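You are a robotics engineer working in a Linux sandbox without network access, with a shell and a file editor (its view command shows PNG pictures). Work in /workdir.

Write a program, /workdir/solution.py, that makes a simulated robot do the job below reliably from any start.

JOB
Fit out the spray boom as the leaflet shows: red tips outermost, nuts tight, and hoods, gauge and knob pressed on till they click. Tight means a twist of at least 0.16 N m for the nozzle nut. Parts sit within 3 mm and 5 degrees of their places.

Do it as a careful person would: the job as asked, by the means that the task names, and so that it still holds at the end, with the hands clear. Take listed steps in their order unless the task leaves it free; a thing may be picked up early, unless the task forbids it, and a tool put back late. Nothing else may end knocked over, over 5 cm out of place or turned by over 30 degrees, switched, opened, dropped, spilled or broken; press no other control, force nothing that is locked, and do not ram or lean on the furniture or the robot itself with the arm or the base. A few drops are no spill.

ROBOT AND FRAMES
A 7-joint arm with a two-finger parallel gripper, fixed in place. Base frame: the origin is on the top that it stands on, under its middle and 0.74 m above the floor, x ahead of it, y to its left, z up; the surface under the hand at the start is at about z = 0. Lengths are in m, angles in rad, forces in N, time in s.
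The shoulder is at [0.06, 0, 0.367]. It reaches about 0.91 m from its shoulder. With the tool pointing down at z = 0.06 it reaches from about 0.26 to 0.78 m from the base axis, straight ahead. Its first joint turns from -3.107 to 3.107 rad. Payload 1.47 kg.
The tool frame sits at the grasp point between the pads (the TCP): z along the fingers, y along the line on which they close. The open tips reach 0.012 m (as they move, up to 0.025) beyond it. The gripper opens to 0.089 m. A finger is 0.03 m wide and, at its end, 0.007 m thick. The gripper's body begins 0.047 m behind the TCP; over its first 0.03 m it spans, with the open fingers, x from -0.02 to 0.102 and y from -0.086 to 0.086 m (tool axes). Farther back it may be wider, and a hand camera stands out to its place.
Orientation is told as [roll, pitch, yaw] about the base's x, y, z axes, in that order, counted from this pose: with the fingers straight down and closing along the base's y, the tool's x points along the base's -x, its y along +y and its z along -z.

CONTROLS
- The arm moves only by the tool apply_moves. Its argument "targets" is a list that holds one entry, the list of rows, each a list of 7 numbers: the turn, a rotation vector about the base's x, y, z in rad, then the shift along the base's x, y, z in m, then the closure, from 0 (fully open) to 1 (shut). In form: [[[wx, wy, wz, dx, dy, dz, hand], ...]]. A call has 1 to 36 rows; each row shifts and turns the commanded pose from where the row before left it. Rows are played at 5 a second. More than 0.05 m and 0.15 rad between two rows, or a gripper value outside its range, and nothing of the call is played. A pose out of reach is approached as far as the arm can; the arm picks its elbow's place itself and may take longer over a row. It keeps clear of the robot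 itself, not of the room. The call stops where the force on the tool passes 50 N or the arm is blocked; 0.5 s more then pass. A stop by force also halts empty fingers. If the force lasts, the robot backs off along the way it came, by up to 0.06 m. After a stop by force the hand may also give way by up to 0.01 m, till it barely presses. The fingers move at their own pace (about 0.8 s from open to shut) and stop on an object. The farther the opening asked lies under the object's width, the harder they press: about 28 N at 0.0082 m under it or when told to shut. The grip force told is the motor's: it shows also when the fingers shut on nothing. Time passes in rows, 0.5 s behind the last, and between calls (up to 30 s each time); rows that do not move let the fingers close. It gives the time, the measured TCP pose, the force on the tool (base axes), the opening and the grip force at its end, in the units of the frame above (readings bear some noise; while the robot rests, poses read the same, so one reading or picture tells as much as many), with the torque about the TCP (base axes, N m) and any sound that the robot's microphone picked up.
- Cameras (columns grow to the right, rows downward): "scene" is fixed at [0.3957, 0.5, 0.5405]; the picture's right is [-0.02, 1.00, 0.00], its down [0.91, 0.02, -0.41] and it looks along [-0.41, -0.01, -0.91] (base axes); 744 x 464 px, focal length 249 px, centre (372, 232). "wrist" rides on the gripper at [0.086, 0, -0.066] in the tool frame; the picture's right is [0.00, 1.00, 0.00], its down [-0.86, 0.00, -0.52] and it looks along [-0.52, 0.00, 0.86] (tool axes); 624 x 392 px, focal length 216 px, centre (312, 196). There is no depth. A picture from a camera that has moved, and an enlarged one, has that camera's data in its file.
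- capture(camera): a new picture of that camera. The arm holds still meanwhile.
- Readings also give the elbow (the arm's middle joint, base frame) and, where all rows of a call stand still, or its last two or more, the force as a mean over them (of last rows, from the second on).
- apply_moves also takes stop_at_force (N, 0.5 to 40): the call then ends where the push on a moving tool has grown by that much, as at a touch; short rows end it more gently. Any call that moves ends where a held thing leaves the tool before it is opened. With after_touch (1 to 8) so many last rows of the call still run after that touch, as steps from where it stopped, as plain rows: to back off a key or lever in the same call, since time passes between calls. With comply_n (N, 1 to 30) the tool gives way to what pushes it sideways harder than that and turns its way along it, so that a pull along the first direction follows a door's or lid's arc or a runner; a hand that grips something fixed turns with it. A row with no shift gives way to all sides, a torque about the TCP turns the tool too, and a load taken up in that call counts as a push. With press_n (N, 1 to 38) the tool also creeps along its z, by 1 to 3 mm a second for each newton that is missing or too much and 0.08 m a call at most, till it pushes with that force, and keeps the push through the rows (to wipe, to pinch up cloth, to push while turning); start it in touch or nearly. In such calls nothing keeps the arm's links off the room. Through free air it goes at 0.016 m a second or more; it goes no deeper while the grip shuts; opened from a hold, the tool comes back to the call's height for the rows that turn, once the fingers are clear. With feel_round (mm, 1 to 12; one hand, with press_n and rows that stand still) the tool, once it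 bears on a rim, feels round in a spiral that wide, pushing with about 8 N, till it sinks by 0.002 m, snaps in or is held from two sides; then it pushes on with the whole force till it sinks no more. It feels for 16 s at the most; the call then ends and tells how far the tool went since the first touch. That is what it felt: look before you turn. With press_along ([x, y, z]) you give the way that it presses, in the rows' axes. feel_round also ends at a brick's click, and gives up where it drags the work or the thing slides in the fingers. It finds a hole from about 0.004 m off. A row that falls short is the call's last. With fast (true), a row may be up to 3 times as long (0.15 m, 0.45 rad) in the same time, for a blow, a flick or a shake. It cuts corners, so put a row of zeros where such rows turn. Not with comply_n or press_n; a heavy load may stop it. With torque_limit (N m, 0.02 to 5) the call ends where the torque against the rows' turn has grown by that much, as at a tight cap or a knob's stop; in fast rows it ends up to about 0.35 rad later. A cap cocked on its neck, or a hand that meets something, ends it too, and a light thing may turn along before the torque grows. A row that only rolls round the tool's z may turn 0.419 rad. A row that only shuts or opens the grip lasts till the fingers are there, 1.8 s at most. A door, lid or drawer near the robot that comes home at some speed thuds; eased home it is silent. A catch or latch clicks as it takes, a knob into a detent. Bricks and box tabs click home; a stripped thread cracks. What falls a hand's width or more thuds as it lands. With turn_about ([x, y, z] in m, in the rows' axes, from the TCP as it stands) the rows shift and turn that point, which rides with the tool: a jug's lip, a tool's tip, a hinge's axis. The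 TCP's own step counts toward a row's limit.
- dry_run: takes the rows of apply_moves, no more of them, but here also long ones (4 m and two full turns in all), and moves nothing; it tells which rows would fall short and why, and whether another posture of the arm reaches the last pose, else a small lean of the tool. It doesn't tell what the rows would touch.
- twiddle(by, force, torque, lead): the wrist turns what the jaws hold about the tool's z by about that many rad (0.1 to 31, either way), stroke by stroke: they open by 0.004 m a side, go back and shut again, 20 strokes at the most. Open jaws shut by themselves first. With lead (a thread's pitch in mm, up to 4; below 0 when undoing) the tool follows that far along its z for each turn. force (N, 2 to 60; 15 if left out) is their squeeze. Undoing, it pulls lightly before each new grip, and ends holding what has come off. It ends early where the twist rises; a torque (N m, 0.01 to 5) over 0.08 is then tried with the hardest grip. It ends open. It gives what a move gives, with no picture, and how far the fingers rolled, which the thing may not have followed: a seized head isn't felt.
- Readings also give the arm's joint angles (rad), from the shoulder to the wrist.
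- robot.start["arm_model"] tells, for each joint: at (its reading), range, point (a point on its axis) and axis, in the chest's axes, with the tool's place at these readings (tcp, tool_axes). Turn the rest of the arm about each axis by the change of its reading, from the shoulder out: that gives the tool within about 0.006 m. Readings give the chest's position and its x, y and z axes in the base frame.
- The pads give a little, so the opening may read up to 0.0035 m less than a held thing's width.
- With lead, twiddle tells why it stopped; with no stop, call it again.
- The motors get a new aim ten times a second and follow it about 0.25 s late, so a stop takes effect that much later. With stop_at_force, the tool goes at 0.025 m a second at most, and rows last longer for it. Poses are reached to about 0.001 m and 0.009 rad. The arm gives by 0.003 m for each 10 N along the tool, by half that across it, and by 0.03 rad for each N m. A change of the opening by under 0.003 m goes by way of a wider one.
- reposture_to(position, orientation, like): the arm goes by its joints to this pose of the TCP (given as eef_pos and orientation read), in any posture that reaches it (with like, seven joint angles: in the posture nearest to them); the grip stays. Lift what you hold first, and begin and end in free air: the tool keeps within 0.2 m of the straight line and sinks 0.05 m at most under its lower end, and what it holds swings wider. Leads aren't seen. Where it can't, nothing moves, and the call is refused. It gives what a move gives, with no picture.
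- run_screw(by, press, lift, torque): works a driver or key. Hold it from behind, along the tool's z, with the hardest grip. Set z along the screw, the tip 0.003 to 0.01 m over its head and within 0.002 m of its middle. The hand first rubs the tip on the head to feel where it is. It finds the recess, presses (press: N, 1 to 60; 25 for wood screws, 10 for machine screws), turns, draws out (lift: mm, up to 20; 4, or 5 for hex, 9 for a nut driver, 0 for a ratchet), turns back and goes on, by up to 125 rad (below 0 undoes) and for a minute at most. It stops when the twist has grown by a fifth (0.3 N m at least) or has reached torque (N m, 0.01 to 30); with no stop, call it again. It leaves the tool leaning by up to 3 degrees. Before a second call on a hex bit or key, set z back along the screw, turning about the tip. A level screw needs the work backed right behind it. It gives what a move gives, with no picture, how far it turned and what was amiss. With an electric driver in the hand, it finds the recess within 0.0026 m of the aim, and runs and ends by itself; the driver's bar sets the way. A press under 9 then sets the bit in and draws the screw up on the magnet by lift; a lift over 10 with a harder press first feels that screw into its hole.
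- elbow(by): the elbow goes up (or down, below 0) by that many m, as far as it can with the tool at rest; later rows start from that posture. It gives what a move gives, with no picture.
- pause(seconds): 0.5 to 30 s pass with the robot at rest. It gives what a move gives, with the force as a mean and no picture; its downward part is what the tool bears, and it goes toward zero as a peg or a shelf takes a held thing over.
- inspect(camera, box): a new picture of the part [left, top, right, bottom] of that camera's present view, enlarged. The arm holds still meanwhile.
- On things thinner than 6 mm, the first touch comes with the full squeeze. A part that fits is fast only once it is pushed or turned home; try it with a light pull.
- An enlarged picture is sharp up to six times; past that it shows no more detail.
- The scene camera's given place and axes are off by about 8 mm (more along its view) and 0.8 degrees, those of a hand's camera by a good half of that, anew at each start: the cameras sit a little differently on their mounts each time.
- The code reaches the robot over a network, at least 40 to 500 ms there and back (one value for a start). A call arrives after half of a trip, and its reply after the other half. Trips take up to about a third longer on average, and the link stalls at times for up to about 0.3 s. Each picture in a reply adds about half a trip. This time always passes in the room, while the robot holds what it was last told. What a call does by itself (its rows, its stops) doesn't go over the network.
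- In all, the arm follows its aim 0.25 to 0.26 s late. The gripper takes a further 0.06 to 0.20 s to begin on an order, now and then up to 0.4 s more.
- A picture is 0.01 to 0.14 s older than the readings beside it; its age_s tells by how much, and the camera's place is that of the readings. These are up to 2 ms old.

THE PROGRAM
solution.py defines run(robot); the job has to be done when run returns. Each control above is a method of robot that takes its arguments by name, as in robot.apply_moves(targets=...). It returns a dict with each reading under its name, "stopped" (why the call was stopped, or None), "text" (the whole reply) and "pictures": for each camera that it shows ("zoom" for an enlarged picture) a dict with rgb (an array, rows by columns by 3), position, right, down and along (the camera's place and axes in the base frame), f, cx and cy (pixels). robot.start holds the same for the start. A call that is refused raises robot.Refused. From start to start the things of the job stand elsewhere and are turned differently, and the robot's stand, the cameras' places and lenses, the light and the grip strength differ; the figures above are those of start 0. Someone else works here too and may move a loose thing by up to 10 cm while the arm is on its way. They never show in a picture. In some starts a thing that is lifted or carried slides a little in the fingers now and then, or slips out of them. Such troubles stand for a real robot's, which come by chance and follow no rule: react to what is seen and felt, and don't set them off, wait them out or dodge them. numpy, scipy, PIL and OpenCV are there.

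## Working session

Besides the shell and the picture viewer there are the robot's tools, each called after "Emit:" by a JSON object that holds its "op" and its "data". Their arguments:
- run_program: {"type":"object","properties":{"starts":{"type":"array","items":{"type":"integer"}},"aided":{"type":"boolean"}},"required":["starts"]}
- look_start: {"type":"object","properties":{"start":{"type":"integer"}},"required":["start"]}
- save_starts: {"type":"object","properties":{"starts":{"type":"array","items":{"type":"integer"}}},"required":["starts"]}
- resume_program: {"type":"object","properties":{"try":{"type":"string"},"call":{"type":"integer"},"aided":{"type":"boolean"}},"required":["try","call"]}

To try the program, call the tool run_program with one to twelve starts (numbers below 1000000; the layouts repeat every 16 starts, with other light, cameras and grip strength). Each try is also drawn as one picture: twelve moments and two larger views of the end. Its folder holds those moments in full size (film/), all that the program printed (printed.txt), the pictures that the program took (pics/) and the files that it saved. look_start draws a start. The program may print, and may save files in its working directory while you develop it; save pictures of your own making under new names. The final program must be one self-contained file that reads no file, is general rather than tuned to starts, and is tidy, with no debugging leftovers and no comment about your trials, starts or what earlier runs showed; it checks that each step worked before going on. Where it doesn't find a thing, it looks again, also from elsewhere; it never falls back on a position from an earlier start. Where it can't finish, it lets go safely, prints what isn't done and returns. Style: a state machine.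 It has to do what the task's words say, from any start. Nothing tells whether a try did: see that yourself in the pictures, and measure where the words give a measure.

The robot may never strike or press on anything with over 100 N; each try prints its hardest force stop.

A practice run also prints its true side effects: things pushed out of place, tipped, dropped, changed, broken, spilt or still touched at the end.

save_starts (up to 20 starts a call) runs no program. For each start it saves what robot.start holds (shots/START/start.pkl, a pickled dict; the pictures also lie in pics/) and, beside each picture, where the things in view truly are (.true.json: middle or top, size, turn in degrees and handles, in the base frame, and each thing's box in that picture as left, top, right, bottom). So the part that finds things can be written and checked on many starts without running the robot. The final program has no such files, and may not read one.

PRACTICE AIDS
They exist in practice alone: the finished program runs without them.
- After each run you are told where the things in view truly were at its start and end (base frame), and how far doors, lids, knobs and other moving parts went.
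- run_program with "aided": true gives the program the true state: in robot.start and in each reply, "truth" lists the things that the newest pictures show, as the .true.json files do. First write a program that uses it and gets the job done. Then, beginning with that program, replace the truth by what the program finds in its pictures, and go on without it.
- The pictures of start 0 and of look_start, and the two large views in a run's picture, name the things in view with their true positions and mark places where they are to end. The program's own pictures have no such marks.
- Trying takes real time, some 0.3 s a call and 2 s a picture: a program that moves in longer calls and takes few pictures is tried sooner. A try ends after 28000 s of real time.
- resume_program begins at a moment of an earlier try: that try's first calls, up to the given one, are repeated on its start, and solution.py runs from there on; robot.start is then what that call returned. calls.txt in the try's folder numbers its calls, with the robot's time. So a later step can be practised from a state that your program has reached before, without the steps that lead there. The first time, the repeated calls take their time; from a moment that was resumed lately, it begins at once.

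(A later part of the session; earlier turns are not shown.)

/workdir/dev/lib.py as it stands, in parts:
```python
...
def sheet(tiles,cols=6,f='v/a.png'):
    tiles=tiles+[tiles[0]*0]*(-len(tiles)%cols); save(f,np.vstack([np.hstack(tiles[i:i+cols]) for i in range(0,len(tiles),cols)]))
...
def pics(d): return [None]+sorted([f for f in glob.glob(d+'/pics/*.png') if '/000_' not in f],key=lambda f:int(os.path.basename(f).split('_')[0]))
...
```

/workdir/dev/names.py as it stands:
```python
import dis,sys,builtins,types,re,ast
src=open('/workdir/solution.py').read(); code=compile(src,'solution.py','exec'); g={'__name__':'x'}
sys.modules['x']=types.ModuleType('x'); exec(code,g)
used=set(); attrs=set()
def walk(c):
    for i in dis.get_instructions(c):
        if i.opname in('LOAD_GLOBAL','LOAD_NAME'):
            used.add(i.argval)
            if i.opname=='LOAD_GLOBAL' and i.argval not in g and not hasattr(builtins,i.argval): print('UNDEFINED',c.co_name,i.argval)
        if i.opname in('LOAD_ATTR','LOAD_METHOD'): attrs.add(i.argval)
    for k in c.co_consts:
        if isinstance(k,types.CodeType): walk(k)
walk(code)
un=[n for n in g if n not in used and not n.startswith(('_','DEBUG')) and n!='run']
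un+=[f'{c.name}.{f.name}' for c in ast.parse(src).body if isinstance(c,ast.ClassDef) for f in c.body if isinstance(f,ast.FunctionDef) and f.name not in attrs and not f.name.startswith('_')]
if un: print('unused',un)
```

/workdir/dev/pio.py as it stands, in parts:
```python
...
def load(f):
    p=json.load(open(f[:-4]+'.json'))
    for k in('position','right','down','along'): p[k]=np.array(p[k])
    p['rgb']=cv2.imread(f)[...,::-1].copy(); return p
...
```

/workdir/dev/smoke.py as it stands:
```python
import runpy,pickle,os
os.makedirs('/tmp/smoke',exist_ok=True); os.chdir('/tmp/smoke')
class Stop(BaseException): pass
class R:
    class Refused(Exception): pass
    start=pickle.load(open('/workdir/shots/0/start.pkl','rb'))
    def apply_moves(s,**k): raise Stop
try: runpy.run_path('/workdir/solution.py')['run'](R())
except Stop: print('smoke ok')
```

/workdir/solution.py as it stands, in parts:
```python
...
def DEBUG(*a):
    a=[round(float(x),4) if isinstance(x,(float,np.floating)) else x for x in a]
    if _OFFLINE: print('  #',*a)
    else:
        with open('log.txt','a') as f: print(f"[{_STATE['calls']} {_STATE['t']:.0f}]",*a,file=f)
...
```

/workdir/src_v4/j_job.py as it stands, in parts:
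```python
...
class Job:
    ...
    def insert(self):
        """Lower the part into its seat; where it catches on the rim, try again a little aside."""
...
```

View /workdir/v/a.png

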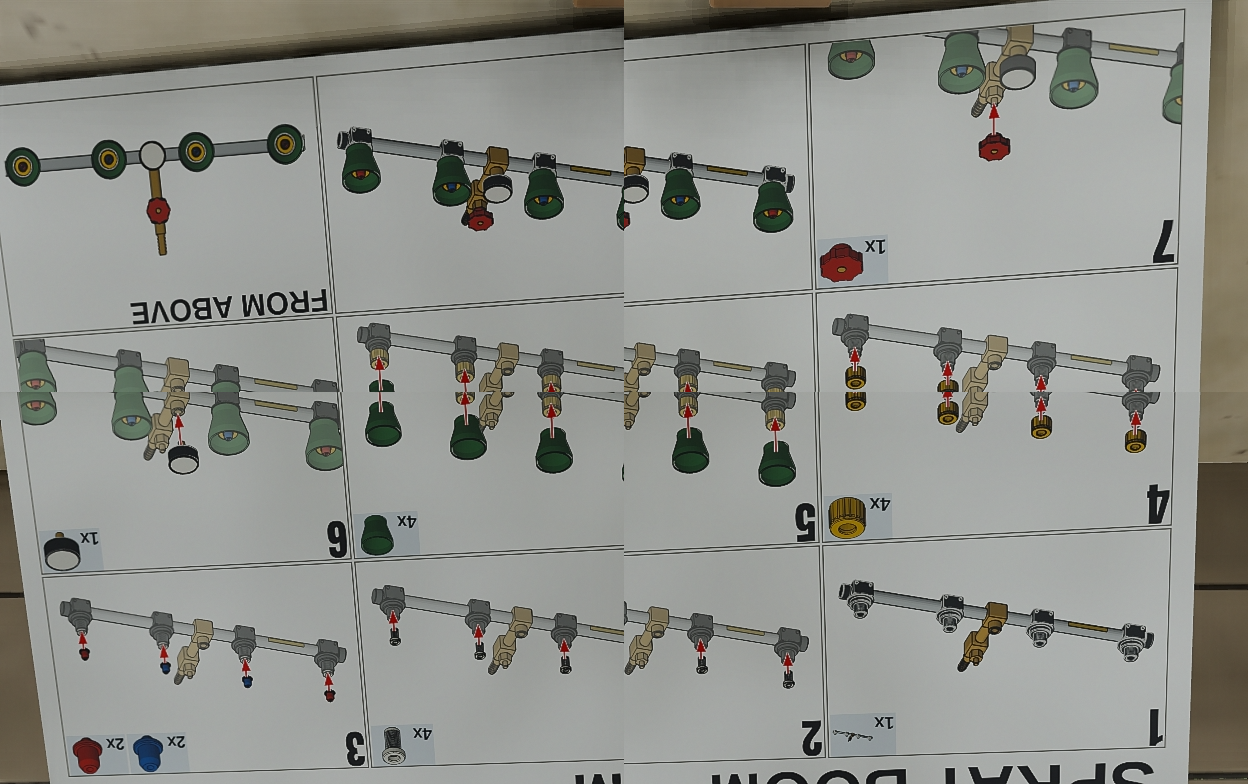

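```bash
cd /workdir && cat > dev/clean.sh <<'EOF'
#!/bin/bash
cd /workdir; cat src/[a-z]_*.py | sed -e 's/ as DEBUG_why//' -e 's/DEBUG_edges := //' | grep -v DEBUG > solution.py
python -m py_compile solution.py && python dev/names.py && python dev/smoke.py; wc -l solution.py; awk 'length>130' solution.py | wc -l
EOF
chmod +x dev/clean.sh; dev/clean.sh; python -m pyflakes solution.py 2>&1 | head; cp solution.py dev/clean_v1.py; rm -rf src_v5; cp -r src src_v5
```

```text
smoke ok
1928 solution.py
0
python3.13: No module named pyflakes
```

Emit:
{"op": "run_program", "data": {"starts": [1000,1001,1002,1003,1004,1005,1006,1007,1008,1009,1010,1011]}}

```text
start 1000: the program ran to its end; ended at 1451 s after 829 calls; force stops 0; side effects: none; picture: runs/029_start1000/film.png
truly, at the start (base frame, m): gauze strainer middle [0.274, 0.669, 0.013], turned -81.0 degrees; red spray tip middle [0.214, 0.386, 0.01], turned 156.0 degrees; gauze strainer middle [0.066, 0.654, 0.013], turned -170.0 degrees; blue spray tip middle [0.206, 0.432, 0.01], turned 120.0 degrees; gauze strainer middle [0.353, 0.548, 0.013], turned -132.0 degrees; gauze strainer middle [0.232, 0.496, 0.013], turned -7.0 degrees; nozzle nut middle [0.235, 0.571, 0.011], turned 24.0 degrees; drift hood middle [0.468, 0.696, 0.025], turned 152.0 degrees; nozzle nut middle [0.199, 0.659, 0.011], turned -170.0 degrees; drift hood middle [0.357, 0.649, 0.025], turned -67.0 degrees; nozzle nut middle [0.182, -0.211, 0.011], turned -103.0 degrees; drift hood middle [0.391, -0.147, 0.025], turned -146.0 degrees; nozzle nut middle [0.235, -0.062, 0.011], turned 3.0 degrees; drift hood middle [0.289, -0.142, 0.025], turned 69.0 degrees; pressure gauge middle [0.082, 0.496, 0.018], turned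 -40.0 degrees; tap knob middle [0.412, 0.001, 0.01], turned 113.0 degrees
truly, at the end (base frame, m): blue spray tip middle [0.28, 0.349, 0.077], turned 176.0 degrees; blue spray tip middle [0.28, 0.21, 0.077], turned 148.0 degrees; red spray tip middle [0.279, 0.07, 0.077], turned 90.0 degrees; nozzle nut middle [0.281, 0.49, 0.069], turned 1.0 degrees; drift hood middle [0.281, 0.49, 0.068], turned 160.0 degrees; nozzle nut middle [0.28, 0.35, 0.069], turned 150.0 degrees; drift hood middle [0.28, 0.35, 0.068], turned -76.0 degrees; nozzle nut middle [0.279, 0.07, 0.069], turned -27.0 degrees; drift hood middle [0.28, 0.21, 0.068], turned -78.0 degrees; nozzle nut middle [0.28, 0.21, 0.069], turned 61.0 degrees; drift hood middle [0.279, 0.07, 0.068], turned 122.0 degrees; pressure gauge middle [0.28, 0.28, 0.064], turned -69.0 degrees; tap knob middle [0.36, 0.279, 0.065], turned 159.0 degrees; boom pipe middle [0.343, 0.279, 0.041], turned -90.0 degrees; leaflet middle [0.578, 0.397, 0.133], turned -89.0 degrees
pick: the part has slipped out of the fingers
The boom is fitted out.

start 1001: the program ran to its end; ended at 1761 s after 849 calls; force stops 0; side effects: none; picture: runs/029_start1001/film.png
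truly, at the start (base frame, m): gauze strainer middle [0.42, 0.471, 0.013], turned 169.0 degrees; red spray tip middle [0.46, 0.199, 0.01], turned -53.0 degrees; gauze strainer middle [0.422, 0.359, 0.013], turned -154.0 degrees; blue spray tip middle [0.475, 0.396, 0.01], turned -6.0 degrees; gauze strainer middle [0.539, 0.414, 0.013], turned -80.0 degrees; blue spray tip middle [0.195, -0.248, 0.01], turned -178.0 degrees; gauze strainer middle [0.366, 0.292, 0.013], turned -104.0 degrees; red spray tip middle [0.15, -0.067, 0.01], turned -12.0 degrees; nozzle nut middle [0.548, 0.297, 0.011], turned 47.0 degrees; drift hood middle [0.774, 0.312, 0.025], turned 13.0 degrees; nozzle nut middle [0.379, 0.149, 0.011], turned 13.0 degrees; drift hood middle [0.737, 0.208, 0.025], turned -150.0 degrees; nozzle nut middle [0.095, -0.307, 0.011], turned 31.0 degrees; drift hood middle [0.4, -0.299, 0.025], turned -103.0 degrees; nozzle nut middle [0.274, -0.289, 0.011], turned 98.0 degrees; drift hood middle [0.059, -0.236, 0.025], turned -51.0 degrees
truly, at the end (base frame, m): blue spray tip middle [0.445, 0.12, 0.077], turned -33.0 degrees; red spray tip middle [0.247, -0.079, 0.077], turned -49.0 degrees; nozzle nut middle [0.544, 0.219, 0.069], turned -12.0 degrees; drift hood middle [0.544, 0.219, 0.068], turned 10.0 degrees; nozzle nut middle [0.445, 0.12, 0.068], turned 55.0 degrees; drift hood middle [0.445, 0.12, 0.068], turned -149.0 degrees; nozzle nut middle [0.346, 0.021, 0.068], turned 67.0 degrees; drift hood middle [0.247, -0.078, 0.068], turned 13.0 degrees; nozzle nut middle [0.247, -0.078, 0.069], turned 123.0 degrees; drift hood middle [0.346, 0.021, 0.068], turned 45.0 degrees; pressure gauge middle [0.395, 0.07, 0.064], turned -129.0 degrees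; tap knob middle [0.452, 0.014, 0.065], turned -123.0 degrees; boom pipe middle [0.44, 0.026, 0.041], turned -135.0 degrees; leaflet middle [0.6, -0.116, 0.133], turned -137.0 degrees
pick: the part is not between the fingers
The boom is fitted out.

start 1002: the program ran to its end; ended at 1873 s after 1300 calls; force stops 0; side effects: none; picture: runs/029_start1002/film.png
truly, at the start (base frame, m): gauze strainer middle [0.323, 0.682, 0.013], turned -33.0 degrees; red spray tip middle [0.099, 0.249, 0.01], turned -66.0 degrees; gauze strainer middle [0.454, 0.563, 0.013], turned -17.0 degrees; blue spray tip middle [0.284, 0.034, 0.01], turned 134.0 degrees; gauze strainer middle [0.271, 0.499, 0.013], turned -22.0 degrees; blue spray tip middle [0.272, -0.036, 0.01], turned 6.0 degrees; gauze strainer middle [0.241, 0.324, 0.013], turned -19.0 degrees; red spray tip middle [0.136, 0.261, 0.01], turned 137.0 degrees; nozzle nut middle [0.155, 0.522, 0.011], turned 106.0 degrees; drift hood middle [0.396, 0.564, 0.025], turned -1.0 degrees; nozzle nut middle [0.389, 0.485, 0.011], turned -12.0 degrees; drift hood middle [0.039, 0.481, 0.025], turned -5.0 degrees; nozzle nut middle [0.212, -0.267, 0.011], turned 158.0 degrees; drift hood middle [0.337, -0.126, 0.025], turned 23.0 degrees; nozzle nut middle [0.52, -0.132, 0.011], turned -174.0 degrees; drift hood middle [0.379, -0.229, 0.025], turned -62.0 degrees
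truly, at the end (base frame, m): gauze strainer middle [0.33, 0.249, 0.06], turned 65.0 degrees; red spray tip middle [0.33, -0.03, 0.077], turned -156.0 degrees; gauze strainer middle [0.33, -0.03, 0.06], turned -34.0 degrees; blue spray tip middle [0.284, 0.034, 0.01], turned 134.0 degrees; gauze strainer middle [0.331, 0.39, 0.06], turned -33.0 degrees; blue spray tip middle [0.272, -0.036, 0.01], turned 6.0 degrees; gauze strainer middle [0.329, 0.11, 0.06], turned -55.0 degrees; red spray tip middle [0.331, 0.39, 0.077], turned 117.0 degrees; nozzle nut middle [0.155, 0.522, 0.011], turned 106.0 degrees; drift hood middle [0.396, 0.564, 0.025], turned -1.0 degrees; nozzle nut middle [0.389, 0.485, 0.011], turned -12.0 degrees; drift hood middle [0.039, 0.481, 0.025], turned -5.0 degrees; drift hood middle [0.337, -0.126, 0.025], turned 23.0 degrees; nozzle nut middle [0.52, -0.132, 0.011], turned -174.0 degrees; drift hood middle [0.379, -0.229, 0.025], turned -62.0 degrees; pressure gauge middle [0.124, 0.375, 0.018], turned 80.0 degrees
Not done: blue tip on nozzle 2, blue tip on nozzle 3, nut on nozzle 1, nut on nozzle 2, nut on nozzle 3, nut on nozzle 4, hood on nozzle 1, hood on nozzle 2, hood on nozzle 3, hood on nozzle 4, gauge on tee, knob on tap

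start 1003: the program ran to its end; ended at 893 s after 650 calls; force stops 0; side effects: none; picture: runs/029_start1003/film.png
truly, at the start (base frame, m): gauze strainer middle [0.169, 0.617, 0.013], turned -173.0 degrees; red spray tip middle [0.274, 0.24, 0.007], turned -98.0 degrees; gauze strainer middle [0.268, 0.092, 0.013], turned -84.0 degrees; blue spray tip middle [0.154, 0.31, 0.01], turned -52.0 degrees; gauze strainer middle [0.127, 0.449, 0.013], turned 137.0 degrees; blue spray tip middle [0.465, -0.062, 0.01], turned 148.0 degrees; gauze strainer middle [0.268, 0.561, 0.013], turned 173.0 degrees; red spray tip middle [0.173, -0.195, 0.01], turned -6.0 degrees; nozzle nut middle [0.109, 0.586, 0.011], turned -59.0 degrees; drift hood middle [0.415, 0.603, 0.025], turned 45.0 degrees; nozzle nut middle [0.349, 0.526, 0.011], turned -115.0 degrees; drift hood middle [0.255, 0.316, 0.025], turned -162.0 degrees; nozzle nut middle [0.253, 0.172, 0.011], turned -39.0 degrees; drift hood middle [0.506, -0.198, 0.025], turned 166.0 degrees; nozzle nut middle [0.56, -0.104, 0.011], turned -18.0 degrees; drift hood middle [0.22, -0.122, 0.025], turned 24.0 degrees
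truly, at the end (base frame, m): gauze strainer middle [0.33, 0.02, 0.06], turned 110.0 degrees; red spray tip middle [0.332, 0.439, 0.077], turned 57.0 degrees; gauze strainer middle [0.33, 0.16, 0.06], turned -90.0 degrees; blue spray tip middle [0.154, 0.31, 0.01], turned -52.0 degrees; gauze strainer middle [0.331, 0.299, 0.06], turned 118.0 degrees; blue spray tip middle [0.33, 0.16, 0.077], turned -172.0 degrees; red spray tip middle [0.33, 0.02, 0.077], turned 62.0 degrees; nozzle nut middle [0.109, 0.586, 0.011], turned -59.0 degrees; drift hood middle [0.415, 0.603, 0.025], turned 45.0 degrees; nozzle nut middle [0.349, 0.526, 0.011], turned -115.0 degrees; drift hood middle [0.255, 0.316, 0.025], turned -162.0 degrees; nozzle nut middle [0.253, 0.172, 0.011], turned -39.0 degrees; drift hood middle [0.506, -0.198, 0.025], turned 166.0 degrees; nozzle nut middle [0.56, -0.104, 0.011], turned -18.0 degrees; drift hood middle [0.22, -0.122, 0.025], turned 24.0 degrees; pressure gauge middle [0.089, 0.354, 0.018], turned -59.0 degrees
Not done: blue tip on nozzle 3, nut on nozzle 1, nut on nozzle 2, nut on nozzle 3, nut on nozzle 4, hood on nozzle 1, hood on nozzle 2, hood on nozzle 3, hood on nozzle 4, gauge on tee, knob on tap

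start 1004: the program ran to its end; ended at 1078 s after 814 calls; force stops 0; side effects: none; picture: runs/029_start1004/film.png
truly, at the start (base frame, m): gauze strainer middle [0.3, -0.082, 0.013], turned 0.0 degrees; red spray tip middle [0.326, 0.092, 0.01], turned -39.0 degrees; gauze strainer middle [0.586, 0.075, 0.013], turned 178.0 degrees; blue spray tip middle [0.451, 0.064, 0.01], turned -10.0 degrees; gauze strainer middle [0.208, -0.149, 0.013], turned 87.0 degrees; blue spray tip middle [0.396, 0.004, 0.01], turned 173.0 degrees; gauze strainer middle [0.53, 0.108, 0.013], turned -142.0 degrees; red spray tip middle [0.124, -0.359, 0.01], turned -151.0 degrees; nozzle nut middle [0.527, 0.168, 0.011], turned 21.0 degrees; drift hood middle [0.294, 0.183, 0.025], turned 5.0 degrees; nozzle nut middle [0.544, 0.338, 0.011], turned 27.0 degrees; drift hood middle [0.656, 0.336, 0.025], turned 102.0 degrees; nozzle nut middle [0.146, -0.32, 0.011], turned 59.0 degrees; drift hood middle [0.347, -0.441, 0.025], turned -131.0 degrees; nozzle nut middle [-0.008, -0.306, 0.011], turned -173.0 degrees; drift hood middle [0.177, -0.524, 0.025], turned -63.0 degrees
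truly, at the end (base frame, m): gauze strainer middle [0.41, -0.056, 0.06], turned 16.0 degrees; blue spray tip middle [0.41, -0.056, 0.077], turned 26.0 degrees; blue spray tip middle [0.396, 0.004, 0.01], turned 173.0 degrees; drift hood middle [0.656, 0.336, 0.025], turned 102.0 degrees; nozzle nut middle [0.146, -0.32, 0.011], turned 59.0 degrees; drift hood middle [0.347, -0.441, 0.025], turned -131.0 degrees; nozzle nut middle [-0.008, -0.306, 0.011], turned -173.0 degrees; drift hood middle [0.177, -0.524, 0.025], turned -63.0 degrees
Not done: blue tip on nozzle 2, nut on nozzle 1, nut on nozzle 2, nut on nozzle 3, nut on nozzle 4, hood on nozzle 1, hood on nozzle 2, hood on nozzle 3, hood on nozzle 4, gauge on tee, knob on tap

start 1005: the program ran to its end; ended at 1331 s after 871 calls; force stops 0; side effects: none; picture: runs/029_start1005/film.png
truly, at the start (base frame, m): gauze strainer middle [0.285, 0.382, 0.013], turned -14.0 degrees; red spray tip middle [0.158, 0.253, 0.01], turned -178.0 degrees; gauze strainer middle [0.419, 0.499, 0.013], turned -94.0 degrees; blue spray tip middle [0.281, 0.285, 0.01], turned -30.0 degrees; gauze strainer middle [0.076, 0.555, 0.013], turned -49.0 degrees; blue spray tip middle [0.262, -0.282, 0.01], turned -26.0 degrees; gauze strainer middle [0.28, 0.242, 0.013], turned -109.0 degrees; red spray tip middle [0.247, 0.142, 0.01], turned -123.0 degrees; nozzle nut middle [0.432, 0.637, 0.011], turned 24.0 degrees; drift hood middle [0.149, 0.516, 0.025], turned -176.0 degrees; nozzle nut middle [0.248, 0.458, 0.011], turned -67.0 degrees; drift hood middle [0.212, 0.734, 0.025], turned 35.0 degrees; nozzle nut middle [0.581, -0.125, 0.011], turned 26.0 degrees; drift hood middle [0.446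, -0.136, 0.025], turned 11.0 degrees; nozzle nut middle [0.352, -0.089, 0.011], turned -10.0 degrees; drift hood middle [0.221, -0.119, 0.025], turned 103.0 degrees
truly, at the end (base frame, m): red spray tip middle [0.329, 0.44, 0.077], turned 146.0 degrees; gauze strainer middle [0.33, 0.16, 0.06], turned -115.0 degrees; blue spray tip middle [0.281, 0.285, 0.01], turned -30.0 degrees; blue spray tip middle [0.33, 0.159, 0.077], turned 59.0 degrees; gauze strainer middle [0.33, 0.3, 0.06], turned -42.0 degrees; red spray tip middle [0.33, 0.02, 0.077], turned -125.0 degrees; nozzle nut middle [0.432, 0.637, 0.011], turned 24.0 degrees; drift hood middle [0.149, 0.516, 0.025], turned -176.0 degrees; nozzle nut middle [0.248, 0.458, 0.011], turned -67.0 degrees; drift hood middle [0.212, 0.734, 0.025], turned 35.0 degrees; nozzle nut middle [0.581, -0.125, 0.011], turned 26.0 degrees; drift hood middle [0.446, -0.136, 0.025], turned 11.0 degrees; nozzle nut middle [0.352, -0.089, 0.011], turned -10.0 degrees; drift hood middle [0.221, -0.119, 0.025], turned 103.0 degrees; pressure gauge middle [0.104, 0.378, 0.018], turned 67.0 degrees; tap knob middle [0.26, 0.028, 0.01], turned 31.0 degrees
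Not done: blue tip on nozzle 3, nut on nozzle 1, nut on nozzle 2, nut on nozzle 3, nut on nozzle 4, hood on nozzle 1, hood on nozzle 2, hood on nozzle 3, hood on nozzle 4, gauge on tee, knob on tap

start 1006: the program ran to its end; ended at 1983 s after 1528 calls; force stops 0; side effects: none; picture: runs/029_start1006/film.png
truly, at the start (base frame, m): gauze strainer middle [0.738, 0.21, 0.013], turned 57.0 degrees; red spray tip middle [0.364, 0.162, 0.01], turned 154.0 degrees; gauze strainer middle [0.195, -0.03, 0.013], turned 178.0 degrees; blue spray tip middle [0.229, 0.026, 0.01], turned -33.0 degrees; gauze strainer middle [0.578, 0.071, 0.013], turned -42.0 degrees; blue spray tip middle [0.36, -0.035, 0.01], turned 68.0 degrees; gauze strainer middle [0.348, 0.292, 0.013], turned 127.0 degrees; red spray tip middle [0.014, -0.215, 0.01], turned -118.0 degrees; nozzle nut middle [0.418, 0.188, 0.011], turned -117.0 degrees; drift hood middle [0.656, 0.126, 0.025], turned -3.0 degrees; nozzle nut middle [0.392, 0.248, 0.011], turned -102.0 degrees; drift hood middle [0.616, 0.256, 0.025], turned 31.0 degrees; nozzle nut middle [0.074, -0.277, 0.011], turned 158.0 degrees; drift hood middle [0.163, -0.319, 0.025], turned 124.0 degrees; nozzle nut middle [0.303, -0.457, 0.011], turned 69.0 degrees; drift hood middle [0.066, -0.417, 0.025], turned 45.0 degrees
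truly, at the end (base frame, m): gauze strainer middle [0.212, -0.255, 0.06], turned -28.0 degrees; red spray tip middle [0.51, 0.042, 0.077], turned 131.0 degrees; blue spray tip middle [0.229, 0.026, 0.01], turned -33.0 degrees; gauze strainer middle [0.41, -0.057, 0.06], turned -94.0 degrees; blue spray tip middle [0.36, -0.035, 0.01], turned 68.0 degrees; gauze strainer middle [0.51, 0.042, 0.06], turned 79.0 degrees; red spray tip middle [0.212, -0.255, 0.077], turned -73.0 degrees; nozzle nut middle [0.418, 0.188, 0.011], turned -117.0 degrees; drift hood middle [0.656, 0.126, 0.025], turned -3.0 degrees; drift hood middle [0.616, 0.256, 0.025], turned 31.0 degrees; nozzle nut middle [0.074, -0.277, 0.011], turned 158.0 degrees; drift hood middle [0.163, -0.319, 0.025], turned 124.0 degrees; nozzle nut middle [0.303, -0.457, 0.011], turned 69.0 degrees; drift hood middle [0.066, -0.417, 0.025], turned 45.0 degrees; pressure gauge middle [0.412, 0.028, 0.018], turned -156.0 degrees; tap knob middle [0.337, 0.078, 0.011], turned -102.0 degrees
Not done: blue tip on nozzle 2, blue tip on nozzle 3, nut on nozzle 1, nut on nozzle 2, nut on nozzle 3, nut on nozzle 4, hood on nozzle 1, hood on nozzle 2, hood on nozzle 3, hood on nozzle 4, gauge on tee, knob on tap

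start 1007: the program ran to its end; ended at 1182 s after 769 calls; force stops 0; side effects: none; picture: runs/029_start1007/film.png
truly, at the start (base frame, m): gauze strainer middle [0.454, 0.218, 0.013], turned -25.0 degrees; red spray tip middle [0.17, -0.044, 0.01], turned -49.0 degrees; gauze strainer middle [0.76, 0.065, 0.013], turned -130.0 degrees; blue spray tip middle [0.156, -0.181, 0.01], turned 43.0 degrees; gauze strainer middle [0.789, 0.121, 0.013], turned -138.0 degrees; blue spray tip middle [0.128, -0.285, 0.01], turned 54.0 degrees; gauze strainer middle [0.433, 0.035, 0.013], turned -118.0 degrees; red spray tip middle [0.269, -0.087, 0.01], turned 165.0 degrees; nozzle nut middle [0.767, 0.331, 0.011], turned 121.0 degrees; drift hood middle [0.499, 0.281, 0.025], turned 82.0 degrees; nozzle nut middle [0.486, 0.095, 0.011], turned 85.0 degrees; drift hood middle [0.626, 0.242, 0.025], turned -69.0 degrees; nozzle nut middle [0.322, -0.342, 0.011], turned -44.0 degrees; drift hood middle [0.395, -0.391, 0.025], turned 71.0 degrees; nozzle nut middle [0.222, -0.26, 0.011], turned 16.0 degrees; drift hood middle [0.161, -0.435, 0.025], turned -123.0 degrees
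truly, at the end (base frame, m): gauze strainer middle [0.282, -0.184, 0.06], turned -97.0 degrees; blue spray tip middle [0.156, -0.181, 0.01], turned 43.0 degrees; blue spray tip middle [0.381, -0.085, 0.077], turned 115.0 degrees; gauze strainer middle [0.382, -0.085, 0.06], turned -129.0 degrees; red spray tip middle [0.283, -0.184, 0.077], turned 160.0 degrees; nozzle nut middle [0.767, 0.331, 0.011], turned 121.0 degrees; drift hood middle [0.499, 0.281, 0.025], turned 82.0 degrees; nozzle nut middle [0.486, 0.095, 0.011], turned 85.0 degrees; drift hood middle [0.626, 0.242, 0.025], turned -69.0 degrees; nozzle nut middle [0.322, -0.342, 0.011], turned -44.0 degrees; drift hood middle [0.395, -0.391, 0.025], turned 71.0 degrees; nozzle nut middle [0.222, -0.26, 0.011], turned 16.0 degrees; drift hood middle [0.161, -0.435, 0.025], turned -123.0 degrees; pressure gauge middle [0.283, 0.115, 0.018], turned 113.0 degrees; tap knob middle [0.335, -0.043, 0.01], turned -53.0 degrees; boom pipe middle [0.476, -0.08, 0.041], turned -135.0 degrees
Not done: blue tip on nozzle 3, nut on nozzle 1, nut on nozzle 2, nut on nozzle 3, nut on nozzle 4, hood on nozzle 1, hood on nozzle 2, hood on nozzle 3, hood on nozzle 4, gauge on tee, knob on tap

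start 1008: the program ran to its end; ended at 750 s after 543 calls; force stops 0; side effects: none; picture: runs/029_start1008/film.png
truly, at the start (base frame, m): gauze strainer middle [0.435, 0.566, 0.013], turned -162.0 degrees; red spray tip middle [0.09, 0.33, 0.01], turned 85.0 degrees; gauze strainer middle [0.188, 0.745, 0.013], turned 49.0 degrees; blue spray tip middle [0.278, 0.463, 0.01], turned 63.0 degrees; gauze strainer middle [0.277, 0.352, 0.013], turned -41.0 degrees; gauze strainer middle [0.156, 0.345, 0.013], turned -23.0 degrees; red spray tip middle [0.275, 0.221, 0.01], turned 106.0 degrees; nozzle nut middle [0.407, 0.682, 0.011], turned -34.0 degrees; drift hood middle [0.337, 0.58, 0.025], turned 124.0 degrees; nozzle nut middle [0.154, 0.701, 0.011], turned -168.0 degrees; drift hood middle [0.113, 0.426, 0.025], turned 133.0 degrees; nozzle nut middle [0.266, -0.221, 0.011], turned 39.0 degrees; drift hood middle [0.378, -0.055, 0.025], turned -90.0 degrees; nozzle nut middle [0.224, -0.165, 0.011], turned -176.0 degrees; drift hood middle [0.289, -0.083, 0.025], turned -106.0 degrees; pressure gauge middle [0.273, 0.132, 0.018], turned -2.0 degrees
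truly, at the end (base frame, m): red spray tip middle [0.33, 0.489, 0.077], turned 63.0 degrees; gauze strainer middle [0.33, 0.35, 0.06], turned 35.0 degrees; blue spray tip middle [0.329, 0.35, 0.077], turned -62.0 degrees; gauze strainer middle [0.33, 0.21, 0.06], turned -38.0 degrees; blue spray tip middle [0.332, 0.006, 0.01], turned 34.0 degrees; red spray tip middle [0.33, 0.07, 0.077], turned 110.0 degrees; nozzle nut middle [0.407, 0.682, 0.011], turned -34.0 degrees; drift hood middle [0.337, 0.58, 0.025], turned 124.0 degrees; nozzle nut middle [0.154, 0.701, 0.011], turned -168.0 degrees; drift hood middle [0.113, 0.426, 0.025], turned 133.0 degrees; drift hood middle [0.378, -0.055, 0.025], turned -90.0 degrees; nozzle nut middle [0.224, -0.165, 0.011], turned -176.0 degrees; drift hood middle [0.289, -0.083, 0.025], turned -106.0 degrees; pressure gauge middle [0.273, 0.132, 0.018], turned -2.0 degrees; tap knob middle [0.451, -0.045, 0.01], turned 104.0 degrees; boom pipe middle [0.393, 0.28, 0.041], turned -90.0 degrees
Not done: blue tip on nozzle 2, nut on nozzle 1, nut on nozzle 2, nut on nozzle 3, nut on nozzle 4, hood on nozzle 1, hood on nozzle 2, hood on nozzle 3, hood on nozzle 4, gauge on tee, knob on tap

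start 1009: the program ran to its end; ended at 2480 s after 1654 calls; force stops 0; side effects: none; picture: runs/029_start1009/film.png
truly, at the start (base frame, m): gauze strainer middle [0.672, 0.08, 0.013], turned 143.0 degrees; red spray tip middle [0.308, -0.02, 0.01], turned 10.0 degrees; gauze strainer middle [0.622, 0.185, 0.013], turned -83.0 degrees; blue spray tip middle [0.289, 0.183, 0.01], turned -74.0 degrees; gauze strainer middle [0.508, 0.177, 0.013], turned -84.0 degrees; blue spray tip middle [0.336, 0.008, 0.01], turned -106.0 degrees; gauze strainer middle [0.365, 0.065, 0.013], turned 165.0 degrees; red spray tip middle [0.294, 0.023, 0.01], turned -72.0 degrees; nozzle nut middle [0.688, 0.308, 0.011], turned -96.0 degrees; drift hood middle [0.522, 0.299, 0.025], turned 173.0 degrees; nozzle nut middle [0.312, 0.274, 0.011], turned -91.0 degrees; drift hood middle [0.742, 0.137, 0.025], turned 56.0 degrees; nozzle nut middle [0.041, -0.335, 0.011], turned 40.0 degrees; drift hood middle [0.057, -0.233, 0.025], turned -110.0 degrees; nozzle nut middle [0.211, -0.315, 0.011], turned 63.0 degrees; drift hood middle [-0.065, -0.349, 0.025], turned -14.0 degrees
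truly, at the end (base frame, m): red spray tip middle [0.212, -0.184, 0.077], turned 10.0 degrees; gauze strainer middle [0.41, 0.014, 0.06], turned -104.0 degrees; blue spray tip middle [0.41, 0.014, 0.077], turned -109.0 degrees; blue spray tip middle [0.336, 0.008, 0.01], turned -106.0 degrees; nozzle nut middle [0.312, 0.274, 0.011], turned -91.0 degrees; nozzle nut middle [0.041, -0.335, 0.011], turned 40.0 degrees; drift hood middle [0.005, -0.214, 0.025], turned -109.0 degrees; drift hood middle [-0.065, -0.349, 0.025], turned -14.0 degrees; pressure gauge middle [0.143, -0.294, 0.018], turned -52.0 degrees; tap knob middle [0.192, 0.053, 0.01], turned 106.0 degrees
Not done: blue tip on nozzle 2, nut on nozzle 1, nut on nozzle 2, nut on nozzle 3, nut on nozzle 4, hood on nozzle 1, hood on nozzle 2, hood on nozzle 3, hood on nozzle 4, gauge on tee, knob on tap

start 1010: the program ran to its end; ended at 1160 s after 769 calls; force stops 0; side effects: none; picture: runs/029_start1010/film.png
truly, at the start (base frame, m): gauze strainer middle [0.509, 0.346, 0.013], turned -9.0 degrees; gauze strainer middle [0.32, 0.289, 0.013], turned -104.0 degrees; blue spray tip middle [0.487, 0.165, 0.01], turned 151.0 degrees; gauze strainer middle [0.716, 0.205, 0.013], turned -119.0 degrees; blue spray tip middle [0.259, 0.164, 0.01], turned 62.0 degrees; gauze strainer middle [0.432, 0.107, 0.013], turned 134.0 degrees; red spray tip middle [0.385, -0.318, 0.01], turned -153.0 degrees; nozzle nut middle [0.659, 0.274, 0.011], turned -86.0 degrees; drift hood middle [0.81, 0.217, 0.025], turned 72.0 degrees; nozzle nut middle [0.461, 0.397, 0.011], turned -103.0 degrees; drift hood middle [0.55, 0.444, 0.025], turned -169.0 degrees; nozzle nut middle [0.147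, -0.28, 0.011], turned 25.0 degrees; drift hood middle [0.206, -0.219, 0.025], turned 106.0 degrees; nozzle nut middle [0.179, 0.067, 0.011], turned 170.0 degrees; drift hood middle [0.076, -0.312, 0.025], turned -75.0 degrees; pressure gauge middle [0.371, 0.187, 0.018], turned -166.0 degrees
truly, at the end (base frame, m): gauze strainer middle [0.579, 0.184, 0.06], turned -28.0 degrees; blue spray tip middle [0.481, 0.085, 0.077], turned -150.0 degrees; blue spray tip middle [0.259, 0.164, 0.01], turned 62.0 degrees; gauze strainer middle [0.481, 0.085, 0.06], turned 162.0 degrees; red spray tip middle [0.579, 0.185, 0.077], turned -91.0 degrees; nozzle nut middle [0.659, 0.274, 0.011], turned -86.0 degrees; drift hood middle [0.81, 0.217, 0.025], turned 72.0 degrees; nozzle nut middle [0.461, 0.397, 0.011], turned -103.0 degrees; drift hood middle [0.55, 0.444, 0.025], turned -169.0 degrees; nozzle nut middle [0.147, -0.28, 0.011], turned 25.0 degrees; drift hood middle [0.206, -0.219, 0.025], turned 106.0 degrees; nozzle nut middle [0.179, 0.067, 0.011], turned 170.0 degrees; drift hood middle [0.076, -0.312, 0.025], turned -75.0 degrees; pressure gauge middle [0.371, 0.187, 0.018], turned -166.0 degrees; tap knob middle [0.288, -0.024, 0.01], turned 15.0 degrees; boom pipe middle [0.476, -0.009, 0.041], turned -135.0 degrees
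examine: the arm did not get there (None)
Not done: blue tip on nozzle 2, nut on nozzle 1, nut on nozzle 2, nut on nozzle 3, nut on nozzle 4, hood on nozzle 1, hood on nozzle 2, hood on nozzle 3, hood on nozzle 4, gauge on tee, knob on tap

start 1011: the program ran to its end; ended at 1840 s after 1139 calls; force stops 0; side effects: none; picture: runs/029_start1011/film.png
truly, at the start (base frame, m): gauze strainer middle [0.602, 0.247, 0.013], turned 165.0 degrees; red spray tip middle [0.402, 0.071, 0.01], turned -4.0 degrees; gauze strainer middle [0.424, 0.33, 0.013], turned -140.0 degrees; blue spray tip middle [0.345, 0.23, 0.01], turned 35.0 degrees; gauze strainer middle [0.71, 0.204, 0.013], turned -79.0 degrees; blue spray tip middle [0.212, -0.094, 0.01], turned -145.0 degrees; gauze strainer middle [0.393, 0.248, 0.013], turned 20.0 degrees; red spray tip middle [0.152, -0.092, 0.01], turned 116.0 degrees; nozzle nut middle [0.413, 0.383, 0.011], turned -48.0 degrees; drift hood middle [0.695, 0.326, 0.025], turned 44.0 degrees; nozzle nut middle [0.495, 0.175, 0.011], turned 48.0 degrees; drift hood middle [0.776, 0.235, 0.025], turned -122.0 degrees; nozzle nut middle [0.34, -0.341, 0.011], turned -69.0 degrees; drift hood middle [0.187, -0.206, 0.025], turned 128.0 degrees; drift hood middle [0.167, -0.325, 0.025], turned -61.0 degrees; pressure gauge middle [0.431, 0.127, 0.018], turned 81.0 degrees
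truly, at the end (base frame, m): red spray tip middle [0.579, 0.184, 0.077], turned -123.0 degrees; blue spray tip middle [0.481, 0.084, 0.077], turned 9.0 degrees; red spray tip middle [0.283, -0.113, 0.077], turned 75.0 degrees; nozzle nut middle [0.481, 0.085, 0.069], turned -90.0 degrees; drift hood middle [0.481, 0.085, 0.068], turned 29.0 degrees; nozzle nut middle [0.58, 0.184, 0.069], turned 94.0 degrees; drift hood middle [0.58, 0.184, 0.068], turned -120.0 degrees; nozzle nut middle [0.382, -0.014, 0.069], turned -19.0 degrees; drift hood middle [0.382, -0.014, 0.068], turned -177.0 degrees; drift hood middle [0.283, -0.113, 0.068], turned -13.0 degrees; pressure gauge middle [0.431, 0.035, 0.064], turned -52.0 degrees; tap knob middle [0.488, -0.021, 0.065], turned -23.0 degrees; boom pipe middle [0.476, -0.009, 0.041], turned -135.0 degrees; leaflet middle [0.603, -0.215, 0.133], turned -144.0 degrees
The boom is fitted out.
```

```bash
cd /workdir; export OMP_NUM_THREADS=1 OPENBLAS_NUM_THREADS=1 && python - <<'EOF'
import sys; sys.path.insert(0,'dev')
from lib import *
P=pics('runs/029_start1008'); print(len(P)); tiles=[]
for f in P[-66:-30]:
    im=cv2.resize(load(f)['rgb'],(208,131),interpolation=cv2.INTER_AREA); cv2.putText(im,os.path.basename(f)[:3],(2,13),0,.45,(255,255,0)); tiles.append(im)
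sheet(tiles,6)
EOF
```

```text
136
```

View /workdir/v/a.png

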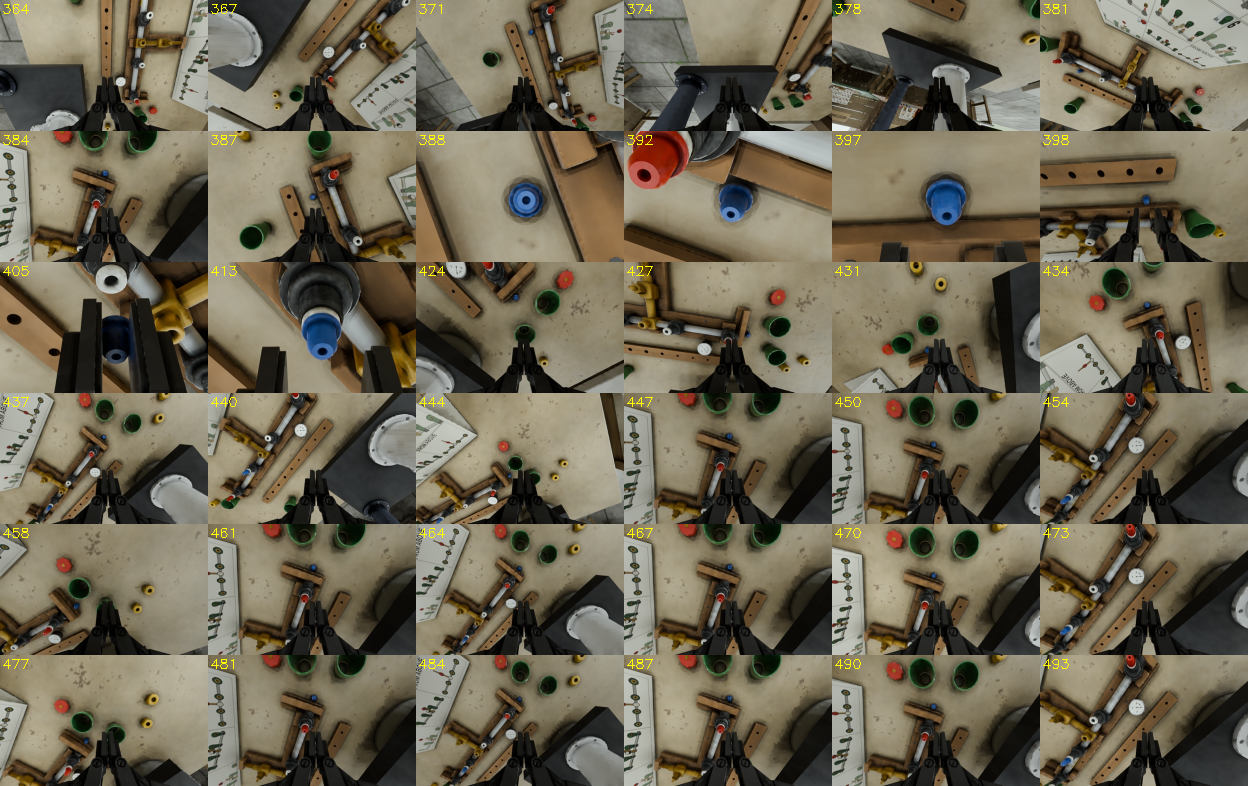

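```bash
cd /workdir && ls src dev runs | head -150 && wc -l src/*.py && diff -r src_v4 src_v5 | head -250
```

```text
dev:
base.py
cal0.npy
cal1.py
cal2.py
cases.pkl
cases.py
clean.sh
clean_v1.py
dbg.py
drops.py
e1.py
e2.py
e3.py
e4.py
e5.py
e6.py
e7.py
e8.py
e9.py
ed.py
ev.py
kin.py
lay.py
lay2.py
lg.sh
lib.py
m1.py
m2.py
m3.py
mk.sh
mont.py
names.py
pio.py
rims.py
show.py
smoke.py
stats.py
t1.py
t10.py
t11.py
t12.py
t13.py
t14.py
t15.py
t16.py
t17.py
t18.py
t19.py
t2.py
t20.py
t21.py
t22.py
t23.py
t24.py
t25.py
t26.py
t27.py
t28.py
t29.py
t3.py
t30.py
t31.py
t32.py
t33.py
t34.py
t35.py
t36.py
t37.py
t38.py
t39.py
t4.py
t40.py
t41.py
t42.py
t43.py
t44.py
t45.py
t46.py
t47.py
t48.py
t49.py
t5.py
t50.py
t51.py
t52.py
t6.py
t7.py
t8.py
t9.py
x1.py
x2.py
x_drop.py

runs:
004_start0
005_start0
006_start0
007_start0
007_start6
008_start0
009_start0
010_start4
010_start9
011_start16
011_start17
011_start18
011_start19
011_start21
011_start22
011_start23
011_start24
011_start26
011_start27
011_start30
011_start31
013_start0
013_start19
013_start36
013_start37
013_start38
013_start41
013_start43
013_start46
014_start0
014_start38
014_start7
015_start7
016_start9
017_start100
017_start101
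017_start103
017_start104
017_start105
017_start107
017_start110
017_start111
017_start96
017_start97
017_start98
017_start99
018_start118
018_start120
018_start121
018_start122
019_start121
020_start121
021_start121
022_start121
023_start118
  115 src/a_head.py
  243 src/b_world.py
  217 src/c_arm.py
  165 src/d_eye.py
  122 src/e_find.py
  139 src/f_fit.py
  149 src/g_move.py
  180 src/h_scout.py
  238 src/i_plan.py
  391 src/j_job.py
 1959 total
diff -r src_v4/b_world.py src_v5/b_world.py
44c44
< TIP = dict(bands=[(7.7, 16.8, 12)], rim=72, home=66.7, tilts=[104],
---
> TIP = dict(bands=[(7.7, 16.8, 12)], rim=72, home=66.7, tilts=[104, 42],
186a187,192
> 
>     def drop_doubles(self, part):
>         """Strike out the loose parts that were thought to be where this one is."""
>         for other in self.loose():
>             if other is not part and np.linalg.norm(other.middle - part.middle) < 0.8 * part.kind.radius:
>                 self.parts.remove(other)
diff -r src_v4/e_find.py src_v5/e_find.py
96c96
<     return [part for part in found if not any(is_glint_or_shade(part, other) for other in found)]
---
>     return [part for part in found if not any(is_spot_on(part, other, view.camera.p) for other in found)]
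99,102c99,104
< def is_glint_or_shade(part, other):
<     """Whether a seeming part is only a bright spot on another, or the dark inside of a hood."""
<     return (np.linalg.norm(other.middle - part.middle) < other.kind.span + 2 * MM
<             and (part.kind is STRAINER and other.kind is not STRAINER or part.kind is GAUGE and other.kind is HOOD))
---
> def is_spot_on(part, other, eye):
>     """Whether a seeming part is only a glint on another, or a patch within a larger one."""
>     offset = other.middle - part.middle
>     glint = part.kind is STRAINER and other.kind is not STRAINER and np.linalg.norm(offset) < other.kind.span + 2 * MM
>     within = np.linalg.norm(np.cross(offset, unit(part.middle - eye))) < 0.8 * other.kind.radius
>     return glint or (within and part.kind.span < other.kind.span)
diff -r src_v4/g_move.py src_v5/g_move.py
6a7
> EASY_POSTURE = (-0.4, 0, 2.1, 0, 1, 0)                  # from the second joint on
44,45c45,51
<         """Go to a pose by the joints. Where that is refused, a long way is halved and a short one is gone straight."""
<         if self.arm.swing(goal, joints):
---
>         """Go to a pose by the joints, in pieces so straight that the robot has no cause to choose a way of its own.
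> 
>         A piece that is refused is halved, and in the end gone straight.
>         """
>         halfway, turns = self.stop_at((start + joints) / 2), abs(joints - start)
>         bulge = halfway[0].p - (self.stop_at(start)[0].p + goal.p) / 2
>         if turns[:6].max() < 1.2 and np.linalg.norm(bulge * [1, 1, 3]) < 0.09 and self.arm.swing(goal, joints):
47c53
<         if abs(joints - start).max() < 0.4:
---
>         if turns.max() < 0.3:
49,53c55,66
<             return
<         halfway = (start + joints) / 2
<         (tcp,), (tool,), _, _ = self.kinematics.forward(halfway[None])
<         self.swing(Pose(tcp, tool), halfway, start)
<         self.swing(goal, joints, halfway)
---
>         else:
>             self.swing(*halfway, start)
>             self.swing(goal, joints, halfway[1])
> 
>     def stop_at(self, joints):
>         (tcp,), (tool,), _, _ = self.kinematics.forward(joints[None])
>         return Pose(tcp, tool), joints
> 
>     def hub(self, pose):
>         """A high and easy pose with its joints, on the same side of the shoulder as the given one."""
>         x, y, _ = pose.p - self.kinematics.points[0]
>         return self.stop_at(np.r_[np.clip(np.arctan2(y, x), -2.3, 2.3), EASY_POSTURE])
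56c69
<         """Higher poses, straight above and at an easy distance from the shoulder, each with its joints."""
---
>         """Higher poses with their joints: where a flipped wrist can turn back, straight above, and in easy reach."""
65c78,79
<         return list(compress(zip(poses, postures), usable))
---
>         raised = [self.stop_at(q * [1, 0, 1, 1, 1, 1, 1]) for q in postures[usable][-2:] if abs(q[4]) > 2]
>         return [*raised, *compress(zip(poses, postures), usable), self.hub(pose)]
diff -r src_v4/h_scout.py src_v5/h_scout.py
148c148
<             raise Unable("no place to look from")
---
>             return False
154a155
>             self.bench.drop_doubles(part)
```

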